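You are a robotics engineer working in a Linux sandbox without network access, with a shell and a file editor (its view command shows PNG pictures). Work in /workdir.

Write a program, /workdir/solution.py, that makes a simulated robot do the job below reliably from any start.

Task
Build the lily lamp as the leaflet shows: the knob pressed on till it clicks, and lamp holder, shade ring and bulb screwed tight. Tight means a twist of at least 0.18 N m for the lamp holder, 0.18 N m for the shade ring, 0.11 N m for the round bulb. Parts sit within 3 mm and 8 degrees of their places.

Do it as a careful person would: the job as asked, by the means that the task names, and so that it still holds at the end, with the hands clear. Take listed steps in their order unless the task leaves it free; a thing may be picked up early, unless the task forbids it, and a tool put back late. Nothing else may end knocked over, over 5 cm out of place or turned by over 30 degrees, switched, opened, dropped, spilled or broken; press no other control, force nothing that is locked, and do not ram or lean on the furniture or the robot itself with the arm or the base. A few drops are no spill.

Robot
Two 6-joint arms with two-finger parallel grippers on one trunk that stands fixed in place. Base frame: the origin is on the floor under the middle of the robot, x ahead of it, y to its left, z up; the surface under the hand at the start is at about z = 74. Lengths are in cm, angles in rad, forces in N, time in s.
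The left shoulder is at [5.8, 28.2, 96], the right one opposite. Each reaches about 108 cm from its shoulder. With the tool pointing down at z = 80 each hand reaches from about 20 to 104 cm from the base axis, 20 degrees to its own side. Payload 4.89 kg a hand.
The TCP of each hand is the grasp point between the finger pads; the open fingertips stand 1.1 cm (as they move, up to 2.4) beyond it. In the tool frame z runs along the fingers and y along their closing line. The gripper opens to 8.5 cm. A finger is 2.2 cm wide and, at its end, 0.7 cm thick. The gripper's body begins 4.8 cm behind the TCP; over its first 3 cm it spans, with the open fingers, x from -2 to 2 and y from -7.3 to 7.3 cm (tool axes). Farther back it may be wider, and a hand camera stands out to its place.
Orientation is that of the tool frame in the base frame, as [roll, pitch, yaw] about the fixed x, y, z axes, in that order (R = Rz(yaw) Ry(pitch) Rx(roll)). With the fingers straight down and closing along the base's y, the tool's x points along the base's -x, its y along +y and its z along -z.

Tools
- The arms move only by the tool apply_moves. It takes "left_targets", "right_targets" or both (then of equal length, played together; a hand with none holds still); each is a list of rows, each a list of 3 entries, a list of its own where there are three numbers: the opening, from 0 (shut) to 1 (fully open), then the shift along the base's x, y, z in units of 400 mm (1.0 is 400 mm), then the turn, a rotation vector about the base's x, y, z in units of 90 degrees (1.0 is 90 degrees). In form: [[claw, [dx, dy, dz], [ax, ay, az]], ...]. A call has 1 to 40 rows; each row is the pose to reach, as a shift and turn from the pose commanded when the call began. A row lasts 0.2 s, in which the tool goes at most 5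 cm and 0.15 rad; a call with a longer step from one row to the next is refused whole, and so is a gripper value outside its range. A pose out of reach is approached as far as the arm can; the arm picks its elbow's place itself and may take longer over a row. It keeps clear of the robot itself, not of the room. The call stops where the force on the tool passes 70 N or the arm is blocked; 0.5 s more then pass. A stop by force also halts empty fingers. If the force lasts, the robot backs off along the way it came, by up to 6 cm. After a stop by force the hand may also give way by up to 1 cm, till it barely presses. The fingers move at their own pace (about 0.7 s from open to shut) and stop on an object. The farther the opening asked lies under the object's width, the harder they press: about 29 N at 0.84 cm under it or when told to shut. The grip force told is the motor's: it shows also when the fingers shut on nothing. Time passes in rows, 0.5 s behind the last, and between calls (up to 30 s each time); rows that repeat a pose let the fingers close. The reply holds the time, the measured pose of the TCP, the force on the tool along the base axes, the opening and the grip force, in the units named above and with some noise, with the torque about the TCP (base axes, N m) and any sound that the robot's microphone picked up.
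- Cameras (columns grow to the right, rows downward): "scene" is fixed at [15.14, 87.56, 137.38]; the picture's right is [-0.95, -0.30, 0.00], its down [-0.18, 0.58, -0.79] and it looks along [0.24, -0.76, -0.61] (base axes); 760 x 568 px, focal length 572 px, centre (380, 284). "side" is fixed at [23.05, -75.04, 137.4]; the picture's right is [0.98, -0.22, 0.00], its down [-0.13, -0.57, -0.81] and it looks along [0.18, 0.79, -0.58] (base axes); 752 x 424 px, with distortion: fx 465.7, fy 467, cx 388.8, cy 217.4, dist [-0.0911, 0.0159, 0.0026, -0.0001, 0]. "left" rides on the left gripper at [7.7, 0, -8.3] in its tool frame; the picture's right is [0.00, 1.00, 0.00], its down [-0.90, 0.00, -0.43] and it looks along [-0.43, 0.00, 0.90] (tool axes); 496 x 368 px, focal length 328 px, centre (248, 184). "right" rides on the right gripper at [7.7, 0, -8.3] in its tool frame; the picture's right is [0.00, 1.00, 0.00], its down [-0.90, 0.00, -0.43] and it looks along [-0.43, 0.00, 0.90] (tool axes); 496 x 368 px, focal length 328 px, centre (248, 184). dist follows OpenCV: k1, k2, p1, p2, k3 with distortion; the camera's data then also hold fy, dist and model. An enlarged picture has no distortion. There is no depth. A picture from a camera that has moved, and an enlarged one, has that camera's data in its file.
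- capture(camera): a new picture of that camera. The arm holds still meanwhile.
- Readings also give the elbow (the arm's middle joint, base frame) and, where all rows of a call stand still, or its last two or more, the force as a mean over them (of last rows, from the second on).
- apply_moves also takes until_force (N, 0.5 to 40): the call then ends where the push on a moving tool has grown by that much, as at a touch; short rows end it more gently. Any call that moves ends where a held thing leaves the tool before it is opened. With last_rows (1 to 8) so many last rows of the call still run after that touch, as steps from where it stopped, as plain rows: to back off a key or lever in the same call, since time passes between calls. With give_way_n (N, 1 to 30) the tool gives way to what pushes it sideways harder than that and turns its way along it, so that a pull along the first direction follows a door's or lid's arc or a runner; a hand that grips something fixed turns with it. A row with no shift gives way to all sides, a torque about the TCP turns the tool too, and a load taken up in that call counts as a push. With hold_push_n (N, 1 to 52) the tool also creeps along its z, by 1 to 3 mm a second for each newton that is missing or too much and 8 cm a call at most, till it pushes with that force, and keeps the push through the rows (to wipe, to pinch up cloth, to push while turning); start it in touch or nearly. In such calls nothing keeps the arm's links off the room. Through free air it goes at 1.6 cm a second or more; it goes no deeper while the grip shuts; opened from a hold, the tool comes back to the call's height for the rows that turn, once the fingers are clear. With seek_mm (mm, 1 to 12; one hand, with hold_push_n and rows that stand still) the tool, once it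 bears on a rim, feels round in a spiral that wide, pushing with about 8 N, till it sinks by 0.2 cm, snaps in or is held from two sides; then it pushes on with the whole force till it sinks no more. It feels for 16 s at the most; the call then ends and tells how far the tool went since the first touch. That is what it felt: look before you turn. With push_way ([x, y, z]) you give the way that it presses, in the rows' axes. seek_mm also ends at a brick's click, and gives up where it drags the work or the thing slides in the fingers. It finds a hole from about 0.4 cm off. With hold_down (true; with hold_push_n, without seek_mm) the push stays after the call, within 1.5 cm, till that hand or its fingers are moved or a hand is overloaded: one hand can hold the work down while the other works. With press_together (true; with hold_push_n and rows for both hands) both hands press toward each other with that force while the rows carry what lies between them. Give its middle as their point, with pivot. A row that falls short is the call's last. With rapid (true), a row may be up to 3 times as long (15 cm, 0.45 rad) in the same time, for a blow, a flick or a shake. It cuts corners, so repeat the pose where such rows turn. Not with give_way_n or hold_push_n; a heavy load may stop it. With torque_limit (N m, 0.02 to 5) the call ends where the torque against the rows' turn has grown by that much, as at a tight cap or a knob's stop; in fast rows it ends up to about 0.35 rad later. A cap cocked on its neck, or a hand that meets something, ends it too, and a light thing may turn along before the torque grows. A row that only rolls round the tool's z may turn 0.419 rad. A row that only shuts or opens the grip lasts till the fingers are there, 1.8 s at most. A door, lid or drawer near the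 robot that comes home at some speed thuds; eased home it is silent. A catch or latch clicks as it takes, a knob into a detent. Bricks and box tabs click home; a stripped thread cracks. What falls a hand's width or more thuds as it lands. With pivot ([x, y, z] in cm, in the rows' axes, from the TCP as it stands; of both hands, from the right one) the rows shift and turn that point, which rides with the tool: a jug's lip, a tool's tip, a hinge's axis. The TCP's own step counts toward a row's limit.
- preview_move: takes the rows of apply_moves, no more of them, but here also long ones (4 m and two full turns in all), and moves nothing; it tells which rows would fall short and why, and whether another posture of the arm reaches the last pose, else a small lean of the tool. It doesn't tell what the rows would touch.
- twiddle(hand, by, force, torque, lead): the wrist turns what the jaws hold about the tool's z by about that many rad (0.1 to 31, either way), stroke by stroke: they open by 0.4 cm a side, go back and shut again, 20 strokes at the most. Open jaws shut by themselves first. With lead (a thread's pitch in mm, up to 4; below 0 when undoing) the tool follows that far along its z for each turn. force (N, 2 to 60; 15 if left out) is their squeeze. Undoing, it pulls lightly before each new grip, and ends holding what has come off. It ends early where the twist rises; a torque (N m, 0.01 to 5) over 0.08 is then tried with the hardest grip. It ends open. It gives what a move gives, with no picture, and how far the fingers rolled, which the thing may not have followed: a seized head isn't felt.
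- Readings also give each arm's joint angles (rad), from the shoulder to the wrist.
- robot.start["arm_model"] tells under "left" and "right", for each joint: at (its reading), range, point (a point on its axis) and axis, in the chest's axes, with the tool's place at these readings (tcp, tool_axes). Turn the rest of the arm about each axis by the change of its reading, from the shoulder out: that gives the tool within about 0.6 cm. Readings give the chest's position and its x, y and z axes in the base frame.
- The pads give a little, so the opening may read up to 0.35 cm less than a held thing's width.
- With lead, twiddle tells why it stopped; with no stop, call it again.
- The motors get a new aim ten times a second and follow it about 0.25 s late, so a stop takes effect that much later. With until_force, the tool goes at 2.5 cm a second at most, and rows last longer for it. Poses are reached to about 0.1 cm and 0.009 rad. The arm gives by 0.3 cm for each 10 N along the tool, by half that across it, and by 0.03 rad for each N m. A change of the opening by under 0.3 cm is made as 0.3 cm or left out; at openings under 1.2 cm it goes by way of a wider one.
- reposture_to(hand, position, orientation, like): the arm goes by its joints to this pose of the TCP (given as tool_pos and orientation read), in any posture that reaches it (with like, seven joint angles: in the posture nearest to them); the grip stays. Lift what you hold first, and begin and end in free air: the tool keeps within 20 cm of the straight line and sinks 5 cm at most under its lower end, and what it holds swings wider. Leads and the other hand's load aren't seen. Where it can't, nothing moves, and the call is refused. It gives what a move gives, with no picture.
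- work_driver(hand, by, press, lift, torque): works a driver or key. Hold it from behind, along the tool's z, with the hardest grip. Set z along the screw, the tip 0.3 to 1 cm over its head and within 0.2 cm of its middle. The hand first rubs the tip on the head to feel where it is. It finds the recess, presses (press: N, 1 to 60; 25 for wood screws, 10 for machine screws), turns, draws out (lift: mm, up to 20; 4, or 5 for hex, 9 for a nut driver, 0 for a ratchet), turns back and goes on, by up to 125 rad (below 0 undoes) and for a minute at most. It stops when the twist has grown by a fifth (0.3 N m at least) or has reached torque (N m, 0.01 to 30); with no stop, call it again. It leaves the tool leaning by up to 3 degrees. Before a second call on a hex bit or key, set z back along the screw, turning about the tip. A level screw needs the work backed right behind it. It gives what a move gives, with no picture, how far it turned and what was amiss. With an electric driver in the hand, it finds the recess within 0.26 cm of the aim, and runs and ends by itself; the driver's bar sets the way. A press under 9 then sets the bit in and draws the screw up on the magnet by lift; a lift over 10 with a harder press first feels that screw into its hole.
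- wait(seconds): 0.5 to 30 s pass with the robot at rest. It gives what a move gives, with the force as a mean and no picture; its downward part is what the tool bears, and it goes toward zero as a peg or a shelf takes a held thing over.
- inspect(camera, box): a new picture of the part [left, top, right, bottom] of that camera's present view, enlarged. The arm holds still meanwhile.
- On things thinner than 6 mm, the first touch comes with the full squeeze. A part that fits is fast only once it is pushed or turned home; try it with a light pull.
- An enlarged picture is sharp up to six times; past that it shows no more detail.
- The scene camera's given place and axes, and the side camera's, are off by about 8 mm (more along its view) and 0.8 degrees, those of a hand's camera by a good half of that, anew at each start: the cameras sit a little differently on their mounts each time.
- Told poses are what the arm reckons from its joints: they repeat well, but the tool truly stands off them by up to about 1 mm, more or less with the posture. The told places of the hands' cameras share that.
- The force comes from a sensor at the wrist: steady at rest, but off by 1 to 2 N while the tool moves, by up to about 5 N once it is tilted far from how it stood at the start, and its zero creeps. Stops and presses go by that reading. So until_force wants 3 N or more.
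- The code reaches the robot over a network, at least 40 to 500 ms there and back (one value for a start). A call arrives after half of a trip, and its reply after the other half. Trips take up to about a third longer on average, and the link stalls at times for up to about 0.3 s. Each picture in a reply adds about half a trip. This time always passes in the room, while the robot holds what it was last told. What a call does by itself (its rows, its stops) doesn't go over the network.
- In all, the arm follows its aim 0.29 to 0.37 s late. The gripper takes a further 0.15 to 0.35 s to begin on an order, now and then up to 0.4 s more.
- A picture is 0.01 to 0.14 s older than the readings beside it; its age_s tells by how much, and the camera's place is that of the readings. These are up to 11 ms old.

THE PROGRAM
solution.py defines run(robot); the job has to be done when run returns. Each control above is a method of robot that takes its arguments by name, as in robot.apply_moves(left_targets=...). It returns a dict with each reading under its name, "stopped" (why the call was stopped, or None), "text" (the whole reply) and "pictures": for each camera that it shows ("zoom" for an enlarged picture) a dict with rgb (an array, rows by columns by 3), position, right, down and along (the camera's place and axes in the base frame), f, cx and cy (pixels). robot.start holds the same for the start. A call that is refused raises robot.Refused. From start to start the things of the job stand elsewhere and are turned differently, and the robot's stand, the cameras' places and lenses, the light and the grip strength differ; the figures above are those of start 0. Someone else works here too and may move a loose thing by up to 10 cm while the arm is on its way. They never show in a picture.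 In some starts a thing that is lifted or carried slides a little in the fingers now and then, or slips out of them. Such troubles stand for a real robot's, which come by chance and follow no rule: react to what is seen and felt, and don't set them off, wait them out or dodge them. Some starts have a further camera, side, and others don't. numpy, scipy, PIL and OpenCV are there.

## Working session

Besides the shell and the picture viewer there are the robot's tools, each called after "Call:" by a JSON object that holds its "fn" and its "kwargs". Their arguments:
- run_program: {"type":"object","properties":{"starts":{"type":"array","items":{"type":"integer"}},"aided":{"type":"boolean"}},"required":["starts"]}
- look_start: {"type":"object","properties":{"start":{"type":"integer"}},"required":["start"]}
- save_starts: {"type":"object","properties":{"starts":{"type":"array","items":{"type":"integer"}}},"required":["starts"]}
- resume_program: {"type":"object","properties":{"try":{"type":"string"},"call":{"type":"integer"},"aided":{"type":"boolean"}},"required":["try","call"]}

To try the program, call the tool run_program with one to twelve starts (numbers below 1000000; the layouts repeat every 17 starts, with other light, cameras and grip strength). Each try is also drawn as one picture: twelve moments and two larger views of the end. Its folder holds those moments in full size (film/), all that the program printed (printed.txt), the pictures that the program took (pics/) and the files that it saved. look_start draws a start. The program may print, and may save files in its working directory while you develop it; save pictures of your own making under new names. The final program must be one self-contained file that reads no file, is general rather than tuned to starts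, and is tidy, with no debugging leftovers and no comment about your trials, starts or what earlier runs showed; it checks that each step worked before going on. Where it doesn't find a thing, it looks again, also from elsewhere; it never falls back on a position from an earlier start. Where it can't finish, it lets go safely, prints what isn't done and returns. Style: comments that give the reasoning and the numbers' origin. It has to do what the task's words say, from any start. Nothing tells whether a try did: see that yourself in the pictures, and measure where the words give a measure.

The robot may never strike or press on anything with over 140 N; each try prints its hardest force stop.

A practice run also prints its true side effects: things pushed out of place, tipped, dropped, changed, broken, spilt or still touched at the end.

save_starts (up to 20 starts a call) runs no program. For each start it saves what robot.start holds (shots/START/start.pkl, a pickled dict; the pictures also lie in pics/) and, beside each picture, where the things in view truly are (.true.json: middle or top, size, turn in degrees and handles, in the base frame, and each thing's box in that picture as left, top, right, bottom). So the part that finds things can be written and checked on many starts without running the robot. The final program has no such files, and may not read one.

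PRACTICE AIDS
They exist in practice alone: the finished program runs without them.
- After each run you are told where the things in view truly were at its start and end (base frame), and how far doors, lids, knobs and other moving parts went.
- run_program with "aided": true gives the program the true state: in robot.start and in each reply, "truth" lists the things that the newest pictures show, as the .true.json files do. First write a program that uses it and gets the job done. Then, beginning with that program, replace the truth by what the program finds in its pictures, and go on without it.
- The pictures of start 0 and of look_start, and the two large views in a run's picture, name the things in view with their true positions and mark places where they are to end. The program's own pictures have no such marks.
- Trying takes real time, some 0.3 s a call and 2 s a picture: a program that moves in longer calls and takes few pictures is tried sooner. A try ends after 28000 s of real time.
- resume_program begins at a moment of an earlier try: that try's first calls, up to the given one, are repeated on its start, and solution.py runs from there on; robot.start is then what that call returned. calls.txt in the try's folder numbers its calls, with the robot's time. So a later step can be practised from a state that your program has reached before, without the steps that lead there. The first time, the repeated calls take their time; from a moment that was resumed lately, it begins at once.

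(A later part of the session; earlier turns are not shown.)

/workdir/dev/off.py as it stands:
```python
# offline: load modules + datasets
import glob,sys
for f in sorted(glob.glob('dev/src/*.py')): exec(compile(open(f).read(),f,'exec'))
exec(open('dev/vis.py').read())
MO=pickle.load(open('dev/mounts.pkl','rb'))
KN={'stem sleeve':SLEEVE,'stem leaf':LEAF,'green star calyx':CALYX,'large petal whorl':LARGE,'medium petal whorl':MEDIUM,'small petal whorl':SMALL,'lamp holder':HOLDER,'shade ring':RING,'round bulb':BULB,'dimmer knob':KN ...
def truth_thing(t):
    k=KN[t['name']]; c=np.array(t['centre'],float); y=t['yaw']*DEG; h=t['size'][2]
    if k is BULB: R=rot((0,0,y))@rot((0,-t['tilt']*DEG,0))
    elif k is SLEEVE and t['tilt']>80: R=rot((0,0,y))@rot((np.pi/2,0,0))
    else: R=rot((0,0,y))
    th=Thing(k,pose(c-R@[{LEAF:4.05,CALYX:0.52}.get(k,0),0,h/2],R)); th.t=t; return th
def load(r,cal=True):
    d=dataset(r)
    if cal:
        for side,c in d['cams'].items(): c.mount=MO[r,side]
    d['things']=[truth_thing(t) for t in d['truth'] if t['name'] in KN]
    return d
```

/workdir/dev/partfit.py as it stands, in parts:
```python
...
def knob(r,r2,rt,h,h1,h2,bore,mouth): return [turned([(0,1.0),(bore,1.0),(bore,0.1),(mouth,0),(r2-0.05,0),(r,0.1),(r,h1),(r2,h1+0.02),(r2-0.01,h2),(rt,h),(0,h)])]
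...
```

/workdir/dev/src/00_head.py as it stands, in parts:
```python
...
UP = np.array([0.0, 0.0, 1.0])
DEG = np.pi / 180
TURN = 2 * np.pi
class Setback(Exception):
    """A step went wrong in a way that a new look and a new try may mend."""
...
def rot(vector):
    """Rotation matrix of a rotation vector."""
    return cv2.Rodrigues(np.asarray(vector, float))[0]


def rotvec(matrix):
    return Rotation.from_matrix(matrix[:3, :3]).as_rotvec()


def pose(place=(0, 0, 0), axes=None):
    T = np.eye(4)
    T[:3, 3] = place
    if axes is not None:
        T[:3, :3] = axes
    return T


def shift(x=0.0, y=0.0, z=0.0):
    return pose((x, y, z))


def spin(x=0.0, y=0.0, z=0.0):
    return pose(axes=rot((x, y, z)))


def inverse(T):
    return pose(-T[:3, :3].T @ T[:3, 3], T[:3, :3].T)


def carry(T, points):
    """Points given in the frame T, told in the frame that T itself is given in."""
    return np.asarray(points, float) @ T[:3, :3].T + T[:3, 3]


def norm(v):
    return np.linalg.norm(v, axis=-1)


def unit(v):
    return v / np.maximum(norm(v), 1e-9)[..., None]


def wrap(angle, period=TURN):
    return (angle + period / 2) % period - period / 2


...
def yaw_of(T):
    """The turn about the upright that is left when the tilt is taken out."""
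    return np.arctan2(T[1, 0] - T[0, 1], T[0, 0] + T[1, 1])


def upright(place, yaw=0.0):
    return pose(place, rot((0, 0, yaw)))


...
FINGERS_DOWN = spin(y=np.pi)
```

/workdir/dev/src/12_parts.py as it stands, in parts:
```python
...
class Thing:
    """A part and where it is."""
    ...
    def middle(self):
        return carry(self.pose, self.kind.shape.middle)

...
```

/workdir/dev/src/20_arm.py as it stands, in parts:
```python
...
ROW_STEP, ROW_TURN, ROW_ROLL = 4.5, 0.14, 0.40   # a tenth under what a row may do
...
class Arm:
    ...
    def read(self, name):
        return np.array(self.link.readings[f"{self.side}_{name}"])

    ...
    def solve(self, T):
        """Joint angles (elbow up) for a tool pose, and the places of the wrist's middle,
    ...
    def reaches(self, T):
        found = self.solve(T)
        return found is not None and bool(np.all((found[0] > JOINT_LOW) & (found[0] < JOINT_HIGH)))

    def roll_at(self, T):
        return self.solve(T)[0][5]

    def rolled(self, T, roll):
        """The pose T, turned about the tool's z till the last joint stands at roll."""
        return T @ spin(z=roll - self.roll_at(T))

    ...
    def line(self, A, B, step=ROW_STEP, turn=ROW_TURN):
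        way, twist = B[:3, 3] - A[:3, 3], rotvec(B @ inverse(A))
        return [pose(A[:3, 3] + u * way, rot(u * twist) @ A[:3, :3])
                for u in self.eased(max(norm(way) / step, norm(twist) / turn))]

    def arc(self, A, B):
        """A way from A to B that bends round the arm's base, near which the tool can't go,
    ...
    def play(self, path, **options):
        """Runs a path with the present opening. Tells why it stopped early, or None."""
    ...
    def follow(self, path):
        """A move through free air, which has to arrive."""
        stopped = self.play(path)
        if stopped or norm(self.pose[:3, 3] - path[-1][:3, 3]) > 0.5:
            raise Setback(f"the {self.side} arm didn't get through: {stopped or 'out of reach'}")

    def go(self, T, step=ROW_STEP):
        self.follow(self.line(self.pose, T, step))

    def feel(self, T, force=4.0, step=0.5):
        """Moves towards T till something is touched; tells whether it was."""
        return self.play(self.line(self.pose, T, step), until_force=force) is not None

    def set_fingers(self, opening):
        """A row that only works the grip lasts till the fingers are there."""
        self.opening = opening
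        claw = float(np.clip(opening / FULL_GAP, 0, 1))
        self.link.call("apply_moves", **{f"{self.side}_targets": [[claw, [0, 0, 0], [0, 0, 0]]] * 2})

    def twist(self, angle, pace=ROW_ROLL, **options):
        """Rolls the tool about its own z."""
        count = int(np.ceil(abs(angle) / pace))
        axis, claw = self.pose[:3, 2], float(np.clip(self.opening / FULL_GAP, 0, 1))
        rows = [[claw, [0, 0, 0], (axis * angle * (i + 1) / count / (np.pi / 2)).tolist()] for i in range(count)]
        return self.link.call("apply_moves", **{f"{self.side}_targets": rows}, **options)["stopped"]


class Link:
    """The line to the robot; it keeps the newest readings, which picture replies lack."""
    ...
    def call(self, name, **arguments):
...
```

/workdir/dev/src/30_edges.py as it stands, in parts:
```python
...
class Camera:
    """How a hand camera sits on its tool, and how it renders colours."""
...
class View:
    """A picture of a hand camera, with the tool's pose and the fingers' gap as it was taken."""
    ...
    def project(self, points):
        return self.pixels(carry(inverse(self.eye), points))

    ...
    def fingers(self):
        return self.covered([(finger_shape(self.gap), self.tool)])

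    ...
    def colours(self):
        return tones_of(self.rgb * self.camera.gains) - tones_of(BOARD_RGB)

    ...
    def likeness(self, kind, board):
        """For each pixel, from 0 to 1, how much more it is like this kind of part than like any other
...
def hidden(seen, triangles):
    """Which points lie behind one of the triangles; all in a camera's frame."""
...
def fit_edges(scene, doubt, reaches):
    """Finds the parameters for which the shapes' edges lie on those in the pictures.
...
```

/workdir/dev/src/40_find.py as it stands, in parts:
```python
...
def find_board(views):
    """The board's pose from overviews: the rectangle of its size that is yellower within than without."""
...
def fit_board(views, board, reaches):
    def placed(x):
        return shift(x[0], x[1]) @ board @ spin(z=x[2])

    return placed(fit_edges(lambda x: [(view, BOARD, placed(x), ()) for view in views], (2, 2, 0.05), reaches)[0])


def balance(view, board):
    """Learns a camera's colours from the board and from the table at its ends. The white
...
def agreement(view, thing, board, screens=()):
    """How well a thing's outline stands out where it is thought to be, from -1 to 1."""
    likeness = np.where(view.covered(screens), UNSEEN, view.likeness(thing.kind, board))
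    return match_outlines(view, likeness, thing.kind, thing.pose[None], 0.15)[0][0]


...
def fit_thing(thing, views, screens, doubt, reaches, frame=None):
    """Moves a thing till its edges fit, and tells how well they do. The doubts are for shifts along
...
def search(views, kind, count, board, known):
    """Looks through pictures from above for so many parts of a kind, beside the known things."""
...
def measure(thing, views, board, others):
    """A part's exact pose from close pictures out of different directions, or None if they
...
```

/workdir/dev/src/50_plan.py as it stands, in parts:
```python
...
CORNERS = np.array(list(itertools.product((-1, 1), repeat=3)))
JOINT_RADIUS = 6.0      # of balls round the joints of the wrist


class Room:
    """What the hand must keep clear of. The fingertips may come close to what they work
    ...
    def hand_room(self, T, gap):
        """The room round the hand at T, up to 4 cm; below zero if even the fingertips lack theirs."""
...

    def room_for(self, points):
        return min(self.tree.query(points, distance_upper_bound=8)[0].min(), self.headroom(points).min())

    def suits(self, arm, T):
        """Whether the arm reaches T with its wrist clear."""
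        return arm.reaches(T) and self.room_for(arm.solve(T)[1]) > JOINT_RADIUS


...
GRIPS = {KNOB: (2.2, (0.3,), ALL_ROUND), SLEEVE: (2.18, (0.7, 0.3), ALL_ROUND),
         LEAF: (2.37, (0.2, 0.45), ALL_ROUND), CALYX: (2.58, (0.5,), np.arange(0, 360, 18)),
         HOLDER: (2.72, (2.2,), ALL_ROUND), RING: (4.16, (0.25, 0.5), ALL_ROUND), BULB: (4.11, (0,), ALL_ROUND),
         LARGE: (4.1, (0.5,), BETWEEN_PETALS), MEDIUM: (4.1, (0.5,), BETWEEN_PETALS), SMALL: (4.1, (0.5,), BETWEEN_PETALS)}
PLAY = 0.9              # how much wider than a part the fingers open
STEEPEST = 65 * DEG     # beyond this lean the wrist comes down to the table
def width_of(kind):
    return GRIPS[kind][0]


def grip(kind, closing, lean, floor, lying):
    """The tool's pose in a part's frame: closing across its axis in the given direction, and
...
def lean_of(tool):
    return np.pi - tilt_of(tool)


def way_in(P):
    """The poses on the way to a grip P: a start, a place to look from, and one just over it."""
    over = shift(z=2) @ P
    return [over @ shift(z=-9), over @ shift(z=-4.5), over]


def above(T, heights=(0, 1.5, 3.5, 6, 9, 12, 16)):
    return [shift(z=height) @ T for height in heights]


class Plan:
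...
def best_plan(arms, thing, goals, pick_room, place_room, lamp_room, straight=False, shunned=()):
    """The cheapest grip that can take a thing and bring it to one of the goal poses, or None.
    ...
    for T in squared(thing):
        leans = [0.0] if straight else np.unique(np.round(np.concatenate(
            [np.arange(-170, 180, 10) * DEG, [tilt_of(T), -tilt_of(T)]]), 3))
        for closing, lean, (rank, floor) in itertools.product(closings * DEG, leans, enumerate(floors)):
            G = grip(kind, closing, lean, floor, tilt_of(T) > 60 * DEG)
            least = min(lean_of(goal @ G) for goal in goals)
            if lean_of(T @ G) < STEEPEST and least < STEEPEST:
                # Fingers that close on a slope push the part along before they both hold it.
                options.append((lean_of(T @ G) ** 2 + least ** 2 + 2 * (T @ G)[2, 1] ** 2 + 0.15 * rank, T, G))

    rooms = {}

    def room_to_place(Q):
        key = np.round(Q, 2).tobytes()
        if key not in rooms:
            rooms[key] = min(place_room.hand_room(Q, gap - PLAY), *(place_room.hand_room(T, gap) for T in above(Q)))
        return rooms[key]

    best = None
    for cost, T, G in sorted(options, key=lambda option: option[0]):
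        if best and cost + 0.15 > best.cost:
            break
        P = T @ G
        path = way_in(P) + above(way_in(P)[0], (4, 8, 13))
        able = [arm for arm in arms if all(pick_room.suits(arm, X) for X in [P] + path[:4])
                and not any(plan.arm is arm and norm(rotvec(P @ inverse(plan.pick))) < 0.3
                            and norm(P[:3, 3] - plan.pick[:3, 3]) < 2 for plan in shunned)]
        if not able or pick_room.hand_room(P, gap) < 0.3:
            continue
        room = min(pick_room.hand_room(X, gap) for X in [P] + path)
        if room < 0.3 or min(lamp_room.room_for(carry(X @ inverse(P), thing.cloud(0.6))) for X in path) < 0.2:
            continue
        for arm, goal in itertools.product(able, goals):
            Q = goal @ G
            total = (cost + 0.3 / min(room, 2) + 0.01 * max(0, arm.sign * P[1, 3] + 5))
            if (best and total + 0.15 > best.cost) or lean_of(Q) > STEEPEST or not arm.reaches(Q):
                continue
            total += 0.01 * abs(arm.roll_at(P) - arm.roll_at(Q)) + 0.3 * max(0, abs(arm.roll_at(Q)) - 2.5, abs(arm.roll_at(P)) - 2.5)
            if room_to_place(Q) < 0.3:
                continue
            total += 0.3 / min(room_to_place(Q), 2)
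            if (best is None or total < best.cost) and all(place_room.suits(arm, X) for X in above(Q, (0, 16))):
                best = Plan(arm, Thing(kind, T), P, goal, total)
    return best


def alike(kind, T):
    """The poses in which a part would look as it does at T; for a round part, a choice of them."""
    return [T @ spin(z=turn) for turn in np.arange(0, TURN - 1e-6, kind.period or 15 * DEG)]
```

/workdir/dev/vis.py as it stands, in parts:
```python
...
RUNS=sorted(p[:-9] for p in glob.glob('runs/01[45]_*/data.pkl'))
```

```bash
cd /workdir && cat > dev/src/45_lamp.py <<'E'


# ---------------------------------------------------------------- finding the lamp

def assembled(foot, mounted):
    """The lamp's things in the base frame, from the foot's pose and the parts in its frame."""
    return [Thing(FOOT, foot)] + [Thing(part.kind, foot @ part.pose) for part in mounted]


def mean_over(views, maps, points, poses):
    """For each pose, the mean of the views' maps over the points that ride on it."""
    places = points @ poses[:, :3, :3].transpose(0, 2, 1) + poses[:, None, :3, 3]
    samples = np.array([cv2.remap(values, view.project(places).astype(np.float32), None, cv2.INTER_LINEAR,
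                                  borderValue=np.nan) for view, values in zip(views, maps)])
    seen = np.isfinite(samples).sum((0, 2))
    return np.nansum(samples, (0, 2)) / np.maximum(seen, len(points))


def lamp_likeness(views, board, things, poses):
    """How well each pose of the lamp puts these things of it onto their own colours."""
    scores = []
    for thing in things:
        cloud = thing.kind.shape.cloud(0.5)
        cloud = cloud[cloud[:, 2] <= thing.kind.painted[1]]
        scores.append(mean_over(views, [view.likeness(thing.kind, board) for view in views],
                                carry(thing.pose, cloud[::len(cloud) // 80 + 1]), poses))
    return np.mean(scores, axis=0)


def find_lamp(views, board, mounted, yaw):
    """The foot's pose to a centimetre, from overviews of the board; None if they don't show it."""
    poses = np.array([upright(carry(board, (x, y, 0)), yaw)
                      for x in np.arange(-BOARD_HALF[0], BOARD_HALF[0]) for y in np.arange(-BOARD_HALF[1], BOARD_HALF[1])])
    scores = lamp_likeness(views, board, [thing for thing in assembled(np.eye(4), mounted)
                                          if thing.kind.shape.radius > 6 and thing.kind is not LEAF], poses)
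    return poses[scores.argmax()] if scores.max() > 0.45 else None


def find_lamp_yaw(views, board, foot, mounted):
    """The foot's pose with its turn. On the bare foot only the knob's shaft tells that: a small
    spot that is less olive than what is round it, and unlike glare is so from every side."""
    poses = np.array([foot @ spin(z=turn) for turn in np.arange(0, 360, 2) * DEG])
    if mounted:
        return poses[lamp_likeness(views, board, [part for part in mounted if part.kind in (KNOB, LEAF)], poses).argmax()]
    maps = []
    for view in views:
        olive, scale = view.likeness(FOOT, board), view.focal / norm(view.eye[:3, 3] - foot[:3, 3])
        maps.append(cv2.GaussianBlur(olive, (0, 0), 0.7 * scale) - cv2.GaussianBlur(olive, (0, 0), 0.15 * scale))
    return poses[mean_over(views, maps, SHAFT + np.outer((0.4, 0.7, 1.0), UP) * SHAFT_LENGTH, poses).argmax()]


def fit_lamp(views, foot, mounted, screens, doubt, reaches):
    """Shifts and turns the lamp till the edges of its fast parts fit; tells how well they do."""
    def placed(x):
        return shift(*x[:3]) @ foot @ spin(z=x[3])

    def scene(x):
        things = assembled(placed(x), mounted)
        return [(view, *thing.model, [other.model for other in things if other is not thing] + screens)
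                for view in views for thing in things if thing.kind in (FOOT, KNOB, HOLDER)]

    x, worth = fit_edges(scene, doubt, reaches)
    return placed(x), worth


def calibrate(views, foot, reaches):
    """Sets a camera's mount from its pictures of the bare foot, and gives the foot's pose. The
    mount is told to be off by some 5 mm and 0.5 degrees; rolling the hand tells that from the foot's place."""
    camera, start = views[0].camera, views[0].camera.mount

    def scene(x):
        camera.mount = start @ pose(x[:3], rot(x[3:6]))
        return [(view, FOOT.shape, shift(x[6], x[7]) @ foot @ spin(z=x[8]), ()) for view in views]

    x, worth = fit_edges(scene, [0.5] * 3 + [0.01] * 3 + [1, 1, 0.05], reaches)
    return scene(x)[0][2], (worth.mean() if len(worth) else 0.0)
E
cat > /tmp/t6.py <<'E'
exec(open('dev/off.py').read())
for r in RUNS[3:]:
    d=load(r,False); far=[s['view'] for s in d['shots'] if s['tag']=='far']
    B=find_board(far)
    for v in far: balance(v,B)
    F=[t for t in d['things'] if t.kind is FOOT][0]
    t0=time.time(); foot=find_lamp(far,B,[],0.0); print(r,'far',foot[:2,3]-F.pose[:2,3],'%.1fs'%(time.time()-t0))
    for side in ('left','right'):
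        V=[s['view'] for s in d['shots'] if s['tag']=='calib' and s['side']==side]
        t0=time.time(); foot,w=calibrate(V,foot,(1.0,0.6,0.3,0.15)); foot=find_lamp_yaw(V,B,foot,[]); y0=yaw_of(foot)
        foot,w=calibrate(V,foot,(0.15,0.07,0.04))
        E=inverse(MO[r,side])@V[0].camera.mount
        print('  ',side,len(V),foot[:2,3]-F.pose[:2,3],'yaw %.1f %.1f'%(wrap(y0-yaw_of(F.pose))/DEG,wrap(yaw_of(foot)-yaw_of(F.pose))/DEG),'w %.2f'%w,E[:3,3],rotvec(E)/DEG,'%.1fs'%(time.time()-t0))
E
export OMP_NUM_THREADS=1; python /tmp/t6.py
```

```text
runs/015_start17 far [ 0.064 -0.411] 0.1s
   left 6 [-0.07  -0.055] yaw 0.5 0.1 w 0.72 [-0.014  0.007 -0.042] [-0.014  0.029 -0.015] 1.0s
   right 6 [ 0.042 -0.001] yaw -0.2 -0.2 w 0.72 [ 0.002 -0.027  0.   ] [-0.052 -0.004  0.03 ] 1.0s
runs/015_start22 far [ 0.49  -0.486] 0.1s
   left 6 [0.053 0.003] yaw 0.6 -0.2 w 0.76 [-0.012  0.024 -0.05 ] [ 0.017  0.023 -0.018] 0.9s
   right 6 [0.011 0.041] yaw -0.1 -0.1 w 0.70 [-0.007  0.028 -0.039] [ 0.025  0.018 -0.022] 0.8s
runs/015_start25 far [ 0.868 -0.878] 0.1s
   left 6 [-0.022 -0.028] yaw 1.3 0.5 w 0.62 [ 0.007 -0.001 -0.029] [-0.024 -0.01   0.018] 0.9s
   right 6 [-0.002 -0.015] yaw 0.1 0.0 w 0.73 [-0.016  0.035 -0.063] [ 0.026  0.03  -0.016] 0.9s
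runs/015_start29 far [1.095 0.254] 0.1s
   left 6 [ 0.023 -0.023] yaw 0.3 0.5 w 0.72 [-0.008  0.011 -0.014] [ 0.015  0.017 -0.022] 0.9s
   right 5 [-0.001 -0.047] yaw 0.4 0.3 w 0.71 [-0.016  0.022 -0.037] [ 0.02   0.03  -0.028] 0.8s
runs/015_start31 far [-0.238 -0.611] 0.1s
   left 6 [-0.008 -0.024] yaw -0.3 0.1 w 0.70 [-0.     0.014 -0.005] [ 0.021 -0.     0.021] 1.0s
   right 6 [-0.037 -0.039] yaw 0.1 0.0 w 0.72 [-0.014  0.029 -0.045] [ 0.027  0.028 -0.015] 0.9s
runs/015_start33 far [ 0.708 -0.34 ] 0.1s
   left 6 [-0.016 -0.03 ] yaw 1.3 0.3 w 0.68 [-0.008  0.011 -0.026] [ 0.007  0.016 -0.055] 1.0s
   right 6 [-0.061 -0.045] yaw 0.3 0.3 w 0.70 [-0.013  0.008 -0.035] [-0.002  0.026 -0.04 ] 1.0s
runs/015_start35 far [-0.388 -0.716] 0.1s
   left 5 [-0.017 -0.023] yaw 1.0 0.2 w 0.70 [-0.011  0.007 -0.035] [-0.015  0.021  0.014] 0.9s
   right 4 [-0.027 -0.027] yaw 0.0 0.1 w 0.72 [-0.004  0.026 -0.045] [ 0.016  0.013 -0.046] 0.7s
```

```bash
cd /workdir && cat > dev/src/60_bench.py <<'E'


# --------------------------------------------------------------------- the leaflet

class Step:
    """A step of the leaflet. Heights are those of the part's underside over the foot's: where it
    sits, and where it first meets what it goes onto. A screwed part has a twist to end with."""

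    def __init__(self, kind, height, entry, yaw=0, place=(0, 0), twist=0.0):
        self.kind, self.twist, self.depth = kind, twist, entry - height
        self.seat = upright((*place, height), yaw * DEG)


# The turns are read off the leaflet's view from above, relative to the knob. The twists are half
# as much again as the task asks, as the wrist's reading of them has a noise of 0.03 N m.
HOLDER_TOP = 14.2 + HOLDER.height
STEPS = [Step(KNOB, FOOT_TOP, FOOT_TOP + SHAFT_LENGTH, place=SHAFT[:2]),
         Step(SLEEVE, 2.2, ROD_TOP), Step(LEAF, 5.0, ROD_TOP, 200),
         Step(SLEEVE, 6.2, ROD_TOP), Step(LEAF, 9.0, ROD_TOP, 20),
         Step(SLEEVE, 10.2, ROD_TOP), Step(CALYX, 13.0, ROD_TOP),
         Step(HOLDER, 14.2, ROD_TOP, twist=0.27),
         Step(LARGE, 14.8, HOLDER_TOP), Step(MEDIUM, 16.0, HOLDER_TOP, 30), Step(SMALL, 17.2, HOLDER_TOP),
         Step(RING, 18.4, HOLDER_TOP, twist=0.27), Step(BULB, 17.5, HOLDER_TOP, twist=0.165)]

# Large parts of a plain colour are looked for first, so that they can't be taken for smaller ones.
SEARCH_ORDER = (LARGE, MEDIUM, SMALL, CALYX, LEAF, BULB, HOLDER, RING, KNOB, SLEEVE)


# ------------------------------------------------------------ looking at the bench

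class Hand(Arm):
    """An arm with its camera, and with its load: a thing whose pose is told in the tool's frame."""

    def __init__(self, link, side):
        super().__init__(link, side)
        self.camera, self.load = Camera(), None
        self.home = self.rolled(pose((42, -58 * self.sign, 112)) @ FINGERS_DOWN, 0)

    def held(self, tool):
        return Thing(self.load.kind, tool @ self.load.pose)

    def look(self, at=None, half=None):
        """A picture; if a place is given, enlarged to reach half cm above and below it."""
        if at is None:
            picture = self.link.call("capture", camera=self.side)["pictures"][self.side]
        else:
            seen = carry(inverse(self.pose @ self.camera.mount), at)
            size = np.minimum(PICTURE_SIZE, 2 * PICTURE_FOCAL * half / seen[2] * PICTURE_SIZE / PICTURE_SIZE[1])
            corner = np.clip((PICTURE_SIZE - size) / 2 + PICTURE_FOCAL * seen[:2] / seen[2], 0, PICTURE_SIZE - size)
            box = np.concatenate([corner, corner + size]).astype(int).tolist()
            picture = self.link.call("inspect", camera=self.side, box=box)["pictures"]["zoom"]
        return View(self.camera, picture, self.pose, self.gap)

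    def gaze(self, at, distance, bearing, slant, pixel=(248, 130)):
        """The tool's pose for a look at a place, from a bearing and so far off the upright. The
        usual pixel lies clear of the fingers, 16 degrees from their direction."""
        T = upright((0, 0, 0), bearing + np.pi) @ spin(y=16 * DEG - slant) @ FINGERS_DOWN
        ray = unit(np.append((pixel - PICTURE_SIZE / 2) / PICTURE_FOCAL, 1))
        return shift(*(at - carry(T @ self.camera.mount, distance * ray))) @ T


def raised(T, height):
    return shift(z=max(0.0, height - T[2, 3])) @ T


class Bench:
    """What is known of the board, the lamp and the loose parts, and the looks that find it out."""

    def __init__(self, link):
        self.hands = [Hand(link, side) for side in ("left", "right")]
        self.board = self.foot = None
        self.mounted = []           # the parts on the lamp, in the foot's frame
        self.loose = []
        self.sighted_by = None      # the hand that has last measured the lamp's place

    @property
    def lamp(self):
        return assembled(self.foot, self.mounted)

    @property
    def fixtures(self):
        return [Thing(kind, self.board @ T) for kind, T in FIXTURES]

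    def others(self, thing):
        return [other for other in self.lamp + self.fixtures + self.loose if other is not thing]

    def needed(self, kind):
        return sum(step.kind is kind for step in STEPS[len(self.mounted):])

    # ---- getting about

    def travel(self, hand, B):
        """Straight up, across and straight down to B. The way across is over the lamp's top,
        so it stays free even if somebody has moved things. The other hand makes room first."""
        for other in self.hands:
            if other is not hand:
                self.park(other)
        self.cross(hand, B)

    def park(self, hand):
        if norm(hand.pose[:3, 3] - hand.home[:3, 3]) > 2:
            self.cross(hand, hand.home)

    def cross(self, hand, B):
        A, room = hand.pose, Room(self.board, [], self.lamp)
        below = max(T[2, 3] - hand.held(T).cloud()[:, 2].min() for T in (A, B)) if hand.load else 0
        lowest = room.points[:, 2].max() + max(below, 3) + 2
        for height in lowest + np.arange(0, 25, 4):
            ends = raised(A, height), raised(B, height)
            across = hand.arc(*ends)
            if across and all(room.hand_room(T, hand.gap) > 1 and room.room_for(hand.solve(T)[1]) > JOINT_RADIUS
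                              for T in across):
                return hand.follow(hand.line(A, ends[0]) + across + hand.line(ends[1], B))
        raise Setback(f"the {hand.side} arm has no free way")

    def close_views(self, hands, at, half, marks, screens, slant):
        """Two enlarged pictures of a place by one hand, from at least 28 degrees apart. The marks
        should show past the screens; the first picture is taken near the given slant."""
        room, distance = Room(self.board, [], self.others(None)), max(24, 3 * half)
        triangles = np.vstack([carry(thing.pose, thing.kind.shape.triangles) for thing in screens])
        options = []
        for hand, tilt, bearing in itertools.product(hands, np.array([0, 15, 30, 45]) * DEG, np.arange(12) * 30 * DEG):
            T = hand.gaze(at, distance, bearing, tilt)
            if hand.reaches(T):
                eye = T @ hand.camera.mount
                unseen = hidden(carry(inverse(eye), marks), carry(inverse(eye), triangles)).mean()
                options.append((3 * unseen + 0.02 * hand.sign * at[1], tilt, unit(eye[:3, 3] - at), hand, T))
        chosen, roll = [], 0.0
        for wanted in (slant, 30 * DEG):
            for _, _, way, hand, T in sorted(options, key=lambda o: o[0] + abs(o[1] - wanted) + 0.1 * abs(o[3].roll_at(o[4]) - roll)):
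                if (all(hand is first and way @ other < np.cos(28 * DEG) for first, other, _ in chosen)
                        and all(room.suits(hand, X) and room.hand_room(X, hand.gap) > 2.5 for X in above(T, (0, 4, 8, 14)))):
                    chosen.append((hand, way, T))
                    roll = hand.roll_at(T)
                    break
        views = []
        for hand, _, T in chosen:
            self.travel(hand, T)
            views.append(hand.look(at, half))
        return views

    # ---- the first look

    def find_workplace(self):
        """Finds the board and the foot from high above, where nothing can be in the arms' way."""
        for x in (56, 44, 68):
            views = []
            for hand in self.hands:
                T = hand.gaze(np.array([x, 4 - 24 * hand.sign, BOARD_LEVEL]), 66, -hand.sign * np.pi / 2, 0)
                start = raised(hand.pose, 112)
                hand.follow(hand.line(hand.pose, start) + hand.arc(start, T))
                views.append(hand.look())
            self.board = find_board(views)
            if self.board is not None:
                for view in views:
                    balance(view, self.board)
                self.foot = find_lamp(views, self.board, [], 0.0)
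            if self.foot is not None:
                return
        raise Setback("the board with the lamp's foot isn't to be seen")

    def calibrate_camera(self, hand):
        """Six looks at the foot, at other rolls, distances, slants and places in the picture."""
        at, views = carry(self.foot, 6 * UP), []
        room = Room(self.board, [], self.lamp)
        for roll, distance, slant, pixel in ((-2.4, 27, 16, (248, 130)), (-0.8, 36, 16, (130, 110)), (0.8, 27, 16, (330, 130)),
                                             (2.4, 36, 16, (248, 170)), (0, 30, 36, (248, 130)), (0, 30, -4, (248, 130))):
            side = hand.rolled(pose(at + 20 * UP) @ FINGERS_DOWN, roll)[:3, 0]
            T = raised(hand.gaze(at, distance, np.arctan2(side[1], side[0]), slant * DEG, pixel), BOARD_LEVEL + ROD_TOP + 6)
            if room.suits(hand, T) and room.hand_room(T, hand.gap) > 2:
                self.travel(hand, T)
                views.append(hand.look(at, 8))
        foot, _ = calibrate(views, self.foot, (1.0, 0.6, 0.3, 0.15))
        foot, worth = calibrate(views, find_lamp_yaw(views, self.board, foot, []), (0.15, 0.07, 0.04))
        if worth < 0.45:
            hand.camera.mount = NOMINAL_MOUNT
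            raise Setback(f"the foot's pictures don't fit the {hand.side} camera")
        self.foot, self.sighted_by = foot, hand

    # ---- taking stock

    def survey(self, places, height):
        """Pictures straight down on these places of the board's frame."""
        views = []
        for x, y in places:
            at = carry(self.board, (x, y, 0))
            hand = self.hands[int(y < 0)]
            for bearing in hand.sign * np.array([-90, 180, 90, 0]) * DEG:
                T = hand.gaze(at, height, bearing, 0)
                if hand.reaches(T):
                    self.travel(hand, T)
                    views.append(hand.look())
                    break
        return views

    def lamp_views(self, hand):
        """Close pictures that show the knob's place and the lamp's top, if any can."""
        top = HOLDER_TOP if any(part.kind is HOLDER for part in self.mounted) else ROD_TOP
        marks = carry(self.foot, [SHAFT + 1.8 * UP, (0, 0, top + 0.2)])
        return self.close_views([hand], carry(self.foot, 0.5 * top * UP), 0.7 * top, marks, self.lamp, 30 * DEG)

    def sight_lamp(self, hand, anew=False):
        """Measures the lamp's place with the hand that is to work on it, so that most of that arm's
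        own error cancels. If it was only just found anew, its turn is sought too. Gives the pictures."""
        views, foot = self.lamp_views(hand), self.foot
        if anew:
            foot, _ = fit_lamp(views, foot, [], [], (1, 1, 0.01, 0.01), (1.0, 0.6, 0.3, 0.15))
            foot = find_lamp_yaw(views, self.board, foot, self.mounted)
        foot, worth = fit_lamp(views, foot, self.mounted, [], (0.3, 0.3, 0.003, 0.05), (0.4, 0.2, 0.1, 0.05))
        if len(worth) < 50 or worth.mean() < 0.4:
            raise Setback("the lamp isn't where it was")
        self.foot, self.sighted_by = upright((*foot[:2, 3], BOARD_LEVEL), yaw_of(foot)), hand
        return views

    def examine(self, guess, beside):
        """A loose part's exact pose from close by, or None if it isn't there."""
        cloud = guess.cloud(0.6)
        near = [other for other in self.lamp + self.fixtures + beside if norm(other.middle - guess.middle) < 25]
        views = self.close_views(self.hands, guess.middle, guess.kind.shape.radius + 1.5,
                                 cloud[::len(cloud) // 30 + 1], self.lamp + near, 0.0)
        return measure(guess, views, self.board, near) if len(views) == 2 else None

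    def take_stock(self):
        """Finds the lamp and measures all parts that are still to go onto it. What a
        round of pictures doesn't show is sought in the next, from other places."""
        self.loose = []
        rounds = (([(-4, y) for y in (42, 24, 6, -6, -24, -42)], 42),
                  ([(x, y) for y in (50, 30, 12, -12, -30, -50) for x in (-16, 10)], 42),
                  ([(x, y) for y in (60, 20, -20, -60) for x in (-10, 20)], 56))
        for number, (places, height) in enumerate(rounds):
            views = self.survey(places, height)
            if number == 0:
                self.board = fit_board(views, self.board, (1.0, 0.4, 0.2))
                self.find_lamp_again(views)
            guesses = []
            for kind in SEARCH_ORDER:
                missing = self.needed(kind) - sum(thing.kind is kind for thing in self.loose)
                if missing:
                    guesses += search(views, kind, missing, self.board, self.lamp + self.loose + guesses)
            guesses.sort(key=lambda guess: guess.middle[1])
            while guesses:
                thing = self.examine(guesses.pop(), self.loose + guesses)
                if thing:
                    self.loose.append(thing)
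            if len(self.loose) == len(STEPS) - len(self.mounted):
                return

    def find_lamp_again(self, views):
        foot = find_lamp(views, self.board, self.mounted, yaw_of(self.foot))
        if foot is None:
            raise Setback("the lamp isn't to be seen")
        if norm(foot[:2, 3] - self.foot[:2, 3]) > 1.5 or self.sighted_by is None:
            self.foot = foot
            self.sight_lamp(self.hands[int(foot[1, 3] < 0)], anew=True)
E
cat > dev/src/70_build.py <<'E'


# ------------------------------------------------------------------------ building

HOVER = 3.0         # how high over its way in a held part is measured
STROKE = 2.75       # the roll on either side of a screwing stroke; 40 rows of ROW_TURN allow 2.8
# Where to try next if a part has landed on a rim: the chamfers take it in from 1.5 mm off.
ASIDE = [(0.0, 0.0)] + [(radius * np.cos(way), radius * np.sin(way)) for radius, count in ((0.17, 6), (0.34, 10))
                        for way in np.arange(count) * TURN / count]


class Builder:
    """Takes the parts and puts them onto the lamp."""

    def __init__(self, robot):
        self.link = Link(robot)
        self.bench = Bench(self.link)
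        self.shunned = []       # plans that have failed
        self.taken = None       # the plan by which the part in hand was taken

    # ---- choosing

    def plan(self, thing, goals, straight=False):
        bench = self.bench
        rest = [other for other in bench.loose if other is not thing]
        fast = bench.lamp + bench.fixtures
        return best_plan(bench.hands, thing, goals, Room(bench.board, [thing], rest + fast),
                         Room(bench.board, fast, rest), Room(bench.board, [], bench.lamp), straight, self.shunned)

    def free_spots(self, thing):
        """Places on the board with room for a thing and the hand, the nearest first."""
        bench = self.bench
        tree = cKDTree(np.vstack([other.cloud(0.6)[:, :2] for other in bench.others(thing)]))
        places = carry(bench.board, [(x, y, 0) for x in np.arange(-10, 11, 4) for y in np.arange(-34, 35, 4)])
        room = np.minimum(tree.query(places[:, :2])[0] - thing.kind.shape.radius, 8)
        upright_fits = [any(hand.reaches(pose(place + height * UP) @ hand.home @ shift(*-hand.home[:3, :3].T @ hand.home[:3, 3]))
                            for hand in bench.hands) for place in places for height in (3,)]
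        order = np.argsort(0.05 * norm(places - thing.middle) - room)
        return [places[i] for i in order if room[i] > 3 and upright_fits[i]][:3]

    def detour(self, thing):
        """A plan that leaves a thing better placed for its step: upright, and in the open."""
        if thing.kind is BULB:
            return self.plan(thing, alike(BULB, self.bench.fixtures[0].pose))
        for place in self.free_spots(thing):
            plan = self.plan(thing, alike(thing.kind, upright(place)))
            if plan:
                return plan
        return None

    # ---- taking and putting down

    def take(self, plan):
        """Takes a part up, after a last look on the way down: somebody may have moved it."""
        bench, hand, thing = self.bench, plan.arm, plan.thing
        known = min(bench.loose, key=lambda other: norm(other.middle - thing.middle))
        start, near, _ = way_in(plan.pick)
        hand.set_fingers(width_of(thing.kind) + PLAY)
        bench.travel(hand, start)
        screens = [other.model for other in bench.others(known) if norm(other.middle - thing.middle) < 20]
        view = hand.look(thing.middle, thing.kind.shape.radius + 1.5)
        seen, worth = fit_thing(thing, [view], screens, (0.2, 0.2, 0.003, 0.001, 0.001, 0.03), (0.3, 0.15, 0.08, 0.05))
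        if worth < 0.35 or agreement(view, seen, bench.board, screens) < 0.15:
            raise Setback(f"the {thing.kind.name} isn't where it was")
        P = seen.pose @ inverse(thing.pose) @ plan.pick
        way = way_in(P)
        try:
            stopped = hand.play(hand.line(hand.pose, way[1], 0.5) + hand.line(way[1], way[2], 0.5) + hand.line(way[2], P, 0.25), until_force=4)
            if stopped and norm(hand.pose[:3, 3] - P[:3, 3]) > 0.25:
                self.shunned.append(plan)
                raise Setback(f"the hand touched something on its way to the {thing.kind.name}")
            grip_pose = hand.pose
            hand.set_fingers(0)
            if abs(hand.gap - width_of(thing.kind)) > 0.3:
                hand.set_fingers(width_of(thing.kind) + PLAY)
                raise Setback(f"the fingers didn't get the {thing.kind.name}")
            held = inverse(grip_pose) @ seen.pose
            hand.load, self.taken = Thing(thing.kind, shift(y=-carry(held, grip_centre(thing.kind))[1]) @ held), P
            bench.loose.remove(known)
        finally:
            back = way[2] if norm(hand.pose[:3, 3] - P[:3, 3]) < 2 else hand.pose
            hand.follow(hand.line(hand.pose, back, 0.7) + hand.line(back, way[0], 2))

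    def check_grip(self, hand):
        if hand.gap < width_of(hand.load.kind) - 0.4:
            kind, hand.load = hand.load.kind, None
            raise Setback(f"the {kind.name} has slipped out of the fingers")

    def measure_load(self, hand):
        """Measures how the part sits in the fingers. The pads keep it centred between them
        and square to them, but it can slide along them and swing about their closing line."""
        self.check_grip(hand)
        part, tool = hand.held(hand.pose), hand.pose
        axis, closing = part.pose[:3, 2], tool[:3, 1]
        frame = pose(carry(part.pose, grip_centre(part.kind)), np.stack([np.cross(closing, axis), closing, axis], 1))
        view = hand.look(part.middle, part.kind.shape.radius + 1)
        seen, worth = fit_thing(part, [view], [], (0.15, 0.02, 0.15, 0.005, 0.04, 0.06), (0.3, 0.15, 0.08, 0.04), frame)
        if worth < 0.3:
            raise Setback(f"the {part.kind.name} doesn't sit in the fingers as it was taken")
        hand.load = Thing(part.kind, inverse(tool) @ seen.pose)

    def lower(self, hand, goal, depth, force=6.0):
        """Brings the held part down to a goal that lies so deep under the rim that it has to pass.
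        Gives the tool's pose at the goal."""
        Q, inside = goal @ inverse(hand.load.pose), max(depth - 0.7, 0.25)
        for aside in ASIDE:
            aim = shift(*aside) @ Q
            hand.go(shift(z=depth + 0.5) @ aim, 1.0)
            if depth < 0.4 or not hand.feel(shift(z=inside) @ aim, 3.5, 0.1):
                break
            self.check_grip(hand)
            hand.go(shift(z=0.6) @ hand.pose)
        else:
            raise Setback(f"the {hand.load.kind.name} doesn't go on")
        if inside > 0.6 and hand.feel(shift(z=0.5) @ aim, 10, 0.4):
            self.check_grip(hand)
        touched = hand.feel(shift(z=-0.5 - 0.03 * force) @ aim, force, 0.1)
        self.check_grip(hand)
        if not touched:
            raise Setback(f"the {hand.load.kind.name} met nothing where it should sit")
        return aim

    def release(self, hand):
        """Opens the fingers and draws them straight up."""
        hand.set_fingers(width_of(hand.load.kind) + PLAY)
        hand.load = None
        hand.go(shift(z=3) @ hand.pose, 1.0)

    def set_down(self, plan):
        """Moves a part to another place on the board, or the bulb into its stand."""
        bench, hand, kind = self.bench, plan.arm, plan.thing.kind
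        depth = STAND.height if norm(plan.goal[:3, 3] - bench.fixtures[0].pose[:3, 3]) < 1 else 0.0
        self.take(plan)
        bench.travel(hand, shift(z=depth + HOVER) @ plan.goal @ inverse(hand.load.pose))
        self.measure_load(hand)
        self.lower(hand, plan.goal, depth, 3.5)
        self.release(hand)
        thing = bench.examine(Thing(kind, plan.goal), bench.loose)
        if thing is None:
            raise Setback(f"the {kind.name} isn't where it was put down")
        bench.loose.append(thing)

    def put_back(self, hand):
        """Lays a held part down where it came from."""
        if hand.gap > width_of(hand.load.kind) - 0.4:
            way = way_in(self.taken)
            self.bench.travel(hand, way[0])
            hand.play(hand.line(way[0], way[2], 0.5) + hand.line(way[2], shift(z=-0.3) @ self.taken, 0.15), until_force=4)
            hand.set_fingers(width_of(hand.load.kind) + PLAY)
            hand.load = None
            hand.follow(hand.line(hand.pose, way[2], 0.7) + hand.line(way[2], way[0], 2))
        hand.load = None

    # ---- screwing

    def turn_about(self, hand, centre, angle, pace=ROW_TURN, **options):
        """Turns the tool about the upright through a centre, clockwise from above for a positive angle."""
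        start, count = hand.pose, int(np.ceil(abs(angle) / pace))
        return hand.play([pose(centre) @ spin(z=-angle * (i + 1) / count) @ pose(-centre) @ start
                          for i in range(count)], **options)

    def regrip(self, hand, seat):
        """Takes a new hold, square on the axis and at the start of a stroke."""
        kind = hand.load.kind
        hand.set_fingers(width_of(kind) + PLAY)
        T = seat @ grip(kind, 0, 0, GRIPS[kind][1][0] + 0.2, False)
        hand.go(hand.rolled(T, hand.roll), 0.5)
        hand.twist(-STROKE - hand.roll)
        hand.go(hand.rolled(T, -STROKE))
        hand.set_fingers(0)
        self.check_grip(hand)

    def screw(self, hand, step):
        """Turns a part down in strokes under a light push, then tightens it in small steps."""
        seat = self.bench.foot @ step.seat
        for _ in range(9):
            if self.turn_about(hand, seat[:3, 3], STROKE - hand.roll, hold_push_n=4, torque_limit=0.1):
                break
            self.regrip(hand, seat)
        else:
            raise Setback(f"the {step.kind.name} turns and turns without getting tight")
        self.regrip(hand, seat)
        hand.set_fingers(width_of(step.kind) + PLAY)
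        zero = self.link.call("wait", seconds=1)[f"{hand.side}_moment"][2]
        hand.set_fingers(0)
        twists = []
        for _ in range(40):
            self.turn_about(hand, seat[:3, 3], 0.04)
            twists.append(hand.read("moment")[2] - zero)
            if np.mean(twists[-2:]) > step.twist:
                return
        raise Setback(f"the {step.kind.name} doesn't get tight")

    # ---- the steps

    def plan_step(self, step):
        """The best way to do a step, after moving the part to where it can be taken for it, if need be."""
        bench = self.bench
        for _ in range(3):
            things = [thing for thing in bench.loose if thing.kind is step.kind]
            if not things:
                raise Setback(f"the {step.kind.name} isn't to be seen")
            plans = [self.plan(thing, alike(step.kind, bench.foot @ step.seat), step.twist > 0) for thing in things]
            if any(plans):
                return min(filter(None, plans), key=lambda plan: plan.cost)
            plan = next(filter(None, map(self.detour, things)), None)
            if plan is None:
                break
            self.set_down(plan)
        raise Setback(f"the {step.kind.name} can't be taken as it lies")

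    def mount(self, step):
        bench = self.bench
        plan = self.plan_step(step)
        hand, seat = plan.arm, inverse(bench.foot) @ plan.goal
        if bench.sighted_by is not hand:
            bench.sight_lamp(hand)
        self.take(plan)
        Q = bench.foot @ seat @ inverse(hand.load.pose)
        if step.twist:
            seat = seat @ spin(z=hand.roll_at(Q) + STROKE)
        bench.travel(hand, shift(z=step.depth + HOVER) @ bench.foot @ seat @ inverse(hand.load.pose))
        self.measure_load(hand)
        self.aim_at_lamp(hand, step)
        if step.twist:
            self.lower(hand, shift(z=0.5) @ bench.foot @ seat, step.depth - 0.5, 3.5)
            self.screw(hand, step)
        else:
            self.link.sounds.clear()
            self.lower(hand, bench.foot @ seat, step.depth, 25 if step.kind is KNOB else 5)
        self.release(hand)
        self.confirm(hand, step, seat)

    def aim_at_lamp(self, hand, step):
        """A last look past the held part, from almost the posture in which it goes on."""
        bench = self.bench
        view = hand.look(carry(bench.foot, 0.5 * (step.seat[2, 3] + step.depth) * UP), 8)
        foot, worth = fit_lamp([view], bench.foot, bench.mounted, [hand.held(hand.pose).model],
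                               (0.1, 0.1, 0.003, 0.01), (0.2, 0.1, 0.05))
        if len(worth) > 50:
            if worth.mean() < 0.3:
                raise Setback("the lamp isn't where it was")
            bench.foot = upright((*foot[:2, 3], BOARD_LEVEL), yaw_of(foot))

    def confirm(self, hand, step, seat):
        bench = self.bench
        bench.mounted.append(Thing(step.kind, seat))
        views = bench.sight_lamp(hand)
        *rest, part = bench.lamp
        seen, worth = fit_thing(part, views, [other.model for other in rest], (0.1, 0.1, 0.3, 0.03, 0.03, 0.1), (0.3, 0.15, 0.08, 0.05))
        return inverse(part.pose) @ seen.pose, worth

    def build(self):
        bench = self.bench
        bench.find_workplace()
        for hand in bench.hands:
            bench.calibrate_camera(hand)
        bench.take_stock()
        while len(bench.mounted) < len(STEPS):
            self.mount(STEPS[len(bench.mounted)])
        for hand in bench.hands:
            bench.park(hand)


def grip_centre(kind):
    return UP * (GLOBE_HEIGHT if kind is BULB else min(kind.height, GRIPS[kind][1][0] + 1.5) / 2 + GRIPS[kind][1][0] / 2)


def run(robot):
    Builder(robot).build()
E
python - <<'E'
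import re
p='/workdir/dev/src/50_plan.py'; s=open(p).read()
s=s.replace("""            rooms[key] = min(place_room.hand_room(Q, gap - PLAY), *(place_room.hand_room(T, gap) for T in above(Q)))
        return rooms[key]
""","""            rooms[key] = min(place_room.hand_room(Q, gap - PLAY), place_room.way_room(above(Q), gap))
        return rooms[key]
""")
s=s.replace("""    def room_for(self, points):""","""    def way_room(self, poses, gap):
        \"\"\"The least room round the hand along a way.\"\"\"
        least = np.inf
        for T in poses:
            least = min(least, self.hand_room(T, gap))
            if least < LEAST_ROOM:
                break
        return least

    def room_for(self, points):""")
s=s.replace("JOINT_RADIUS = 6.0      # of balls round the joints of the wrist\n","JOINT_RADIUS = 6.0      # of balls round the joints of the wrist\nLEAST_ROOM = 0.3        # three times the error of the arm and of what is measured\n")
s=s.replace("""        P = T @ G
        path = way_in""","""        if not any(lean_of(goal @ G) < STEEPEST and room_to_place(goal @ G) >= LEAST_ROOM for goal in goals):
            continue
        P = T @ G
        path = way_in""")
s=s.replace("""        if not able or pick_room.hand_room(P, gap) < 0.3:
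            continue
        room = min(pick_room.hand_room(X, gap) for X in [P] + path)
        if room < 0.3 or""","""        room = pick_room.way_room([P] + path, gap) if able else 0
        if room < LEAST_ROOM or""")
s=s.replace("if room_to_place(Q) < 0.3:","if room_to_place(Q) < LEAST_ROOM:")
s=s.replace("options.append((lean_of(T @ G) ** 2 + least ** 2 + 2 * (T @ G)[2, 1] ** 2 + 0.15 * rank, T, G))","options.append((lean_of(T @ G) ** 2 + least ** 2 + least + 2 * (T @ G)[2, 1] ** 2 + 0.15 * rank, T, G))")
open(p,'w').write(s)
E
export OMP_NUM_THREADS=1; python /tmp/t5.py 3 4
```

```text
runs/015_start17
  knob           3.3s left  cost 0.75 tilt 0 lean 10 -> 10 roll 2.3 2.4 
  sleeve        12.9s right cost 1.69 tilt 0 lean 30 -> 30 roll -1.6 -1.8 [True, True, True]
  leaf          10.6s left  cost 1.60 tilt 5 lean 25 -> 30 roll 0.3 -1.8 [False, True]
  sleeve         6.3s left  cost 1.85 tilt 0 lean 30 -> 30 roll 0.3 0.1 [True, True]
  leaf           8.4s NONE tilt 33 [26.873 33.844 76.301]
  sleeve         1.5s left  cost 2.37 tilt 90 lean 50 -> -40 roll -0.1 -0.8 
  calyx          0.7s left  cost 0.30 tilt 0 lean 0 -> 0 roll -0.7 -1.0 
  lamp holder    0.7s left  cost 0.38 tilt 0 lean 0 -> 0 roll 0.4 0.4 
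  large whorl    0.7s left  cost 0.59 tilt 0 lean 0 -> 0 roll -0.2 0.1 
  medium whorl   0.3s right cost 0.37 tilt 0 lean 0 -> 0 roll -0.1 -0.4 
  small whorl    0.3s right cost 0.36 tilt 0 lean 0 -> 0 roll 1.2 1.2 
  shade ring     2.3s left  cost 0.30 tilt 0 lean 0 -> 0 roll 1.2 1.2 
  bulb           0.9s NONE tilt 71 [ 29.547 -15.615  76.576]
runs/015_start22
  knob           2.5s right cost 0.94 tilt 0 lean 20 -> 20 roll -1.0 -2.5 
  sleeve        16.5s left  cost 1.69 tilt 0 lean 30 -> 30 roll -0.0 -0.0 [True, True, True]
  leaf           8.6s left  cost 1.74 tilt 0 lean 30 -> 30 roll -0.9 -2.1 [True, True]
  sleeve        11.6s right cost 1.72 tilt 0 lean 30 -> 30 roll 1.0 0.9 [True, True]
  leaf           5.4s right cost 2.93 tilt 38 lean -12 -> -50 roll -2.4 -0.6 
  sleeve         5.8s right cost 0.65 tilt 0 lean 0 -> 0 roll 0.7 1.1 
  calyx          0.6s left  cost 0.30 tilt 0 lean 0 -> 0 roll -1.9 -2.2 
  lamp holder    0.2s NONE tilt 0 [ 24.083 -11.397  77.36 ]
  large whorl    0.6s left  cost 0.59 tilt 0 lean 0 -> 0 roll -0.4 -0.1 
  medium whorl   0.3s right cost 0.37 tilt 0 lean 0 -> 0 roll -0.3 -0.4 
  small whorl    0.4s right cost 0.37 tilt 0 lean 0 -> 0 roll -1.6 -2.0 
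  shade ring     1.9s NONE tilt 0 [32.255  9.076 75.493]
  bulb           1.1s left  cost 2.52 tilt 71 lean 21 -> -50 roll 0.4 2.5 
```

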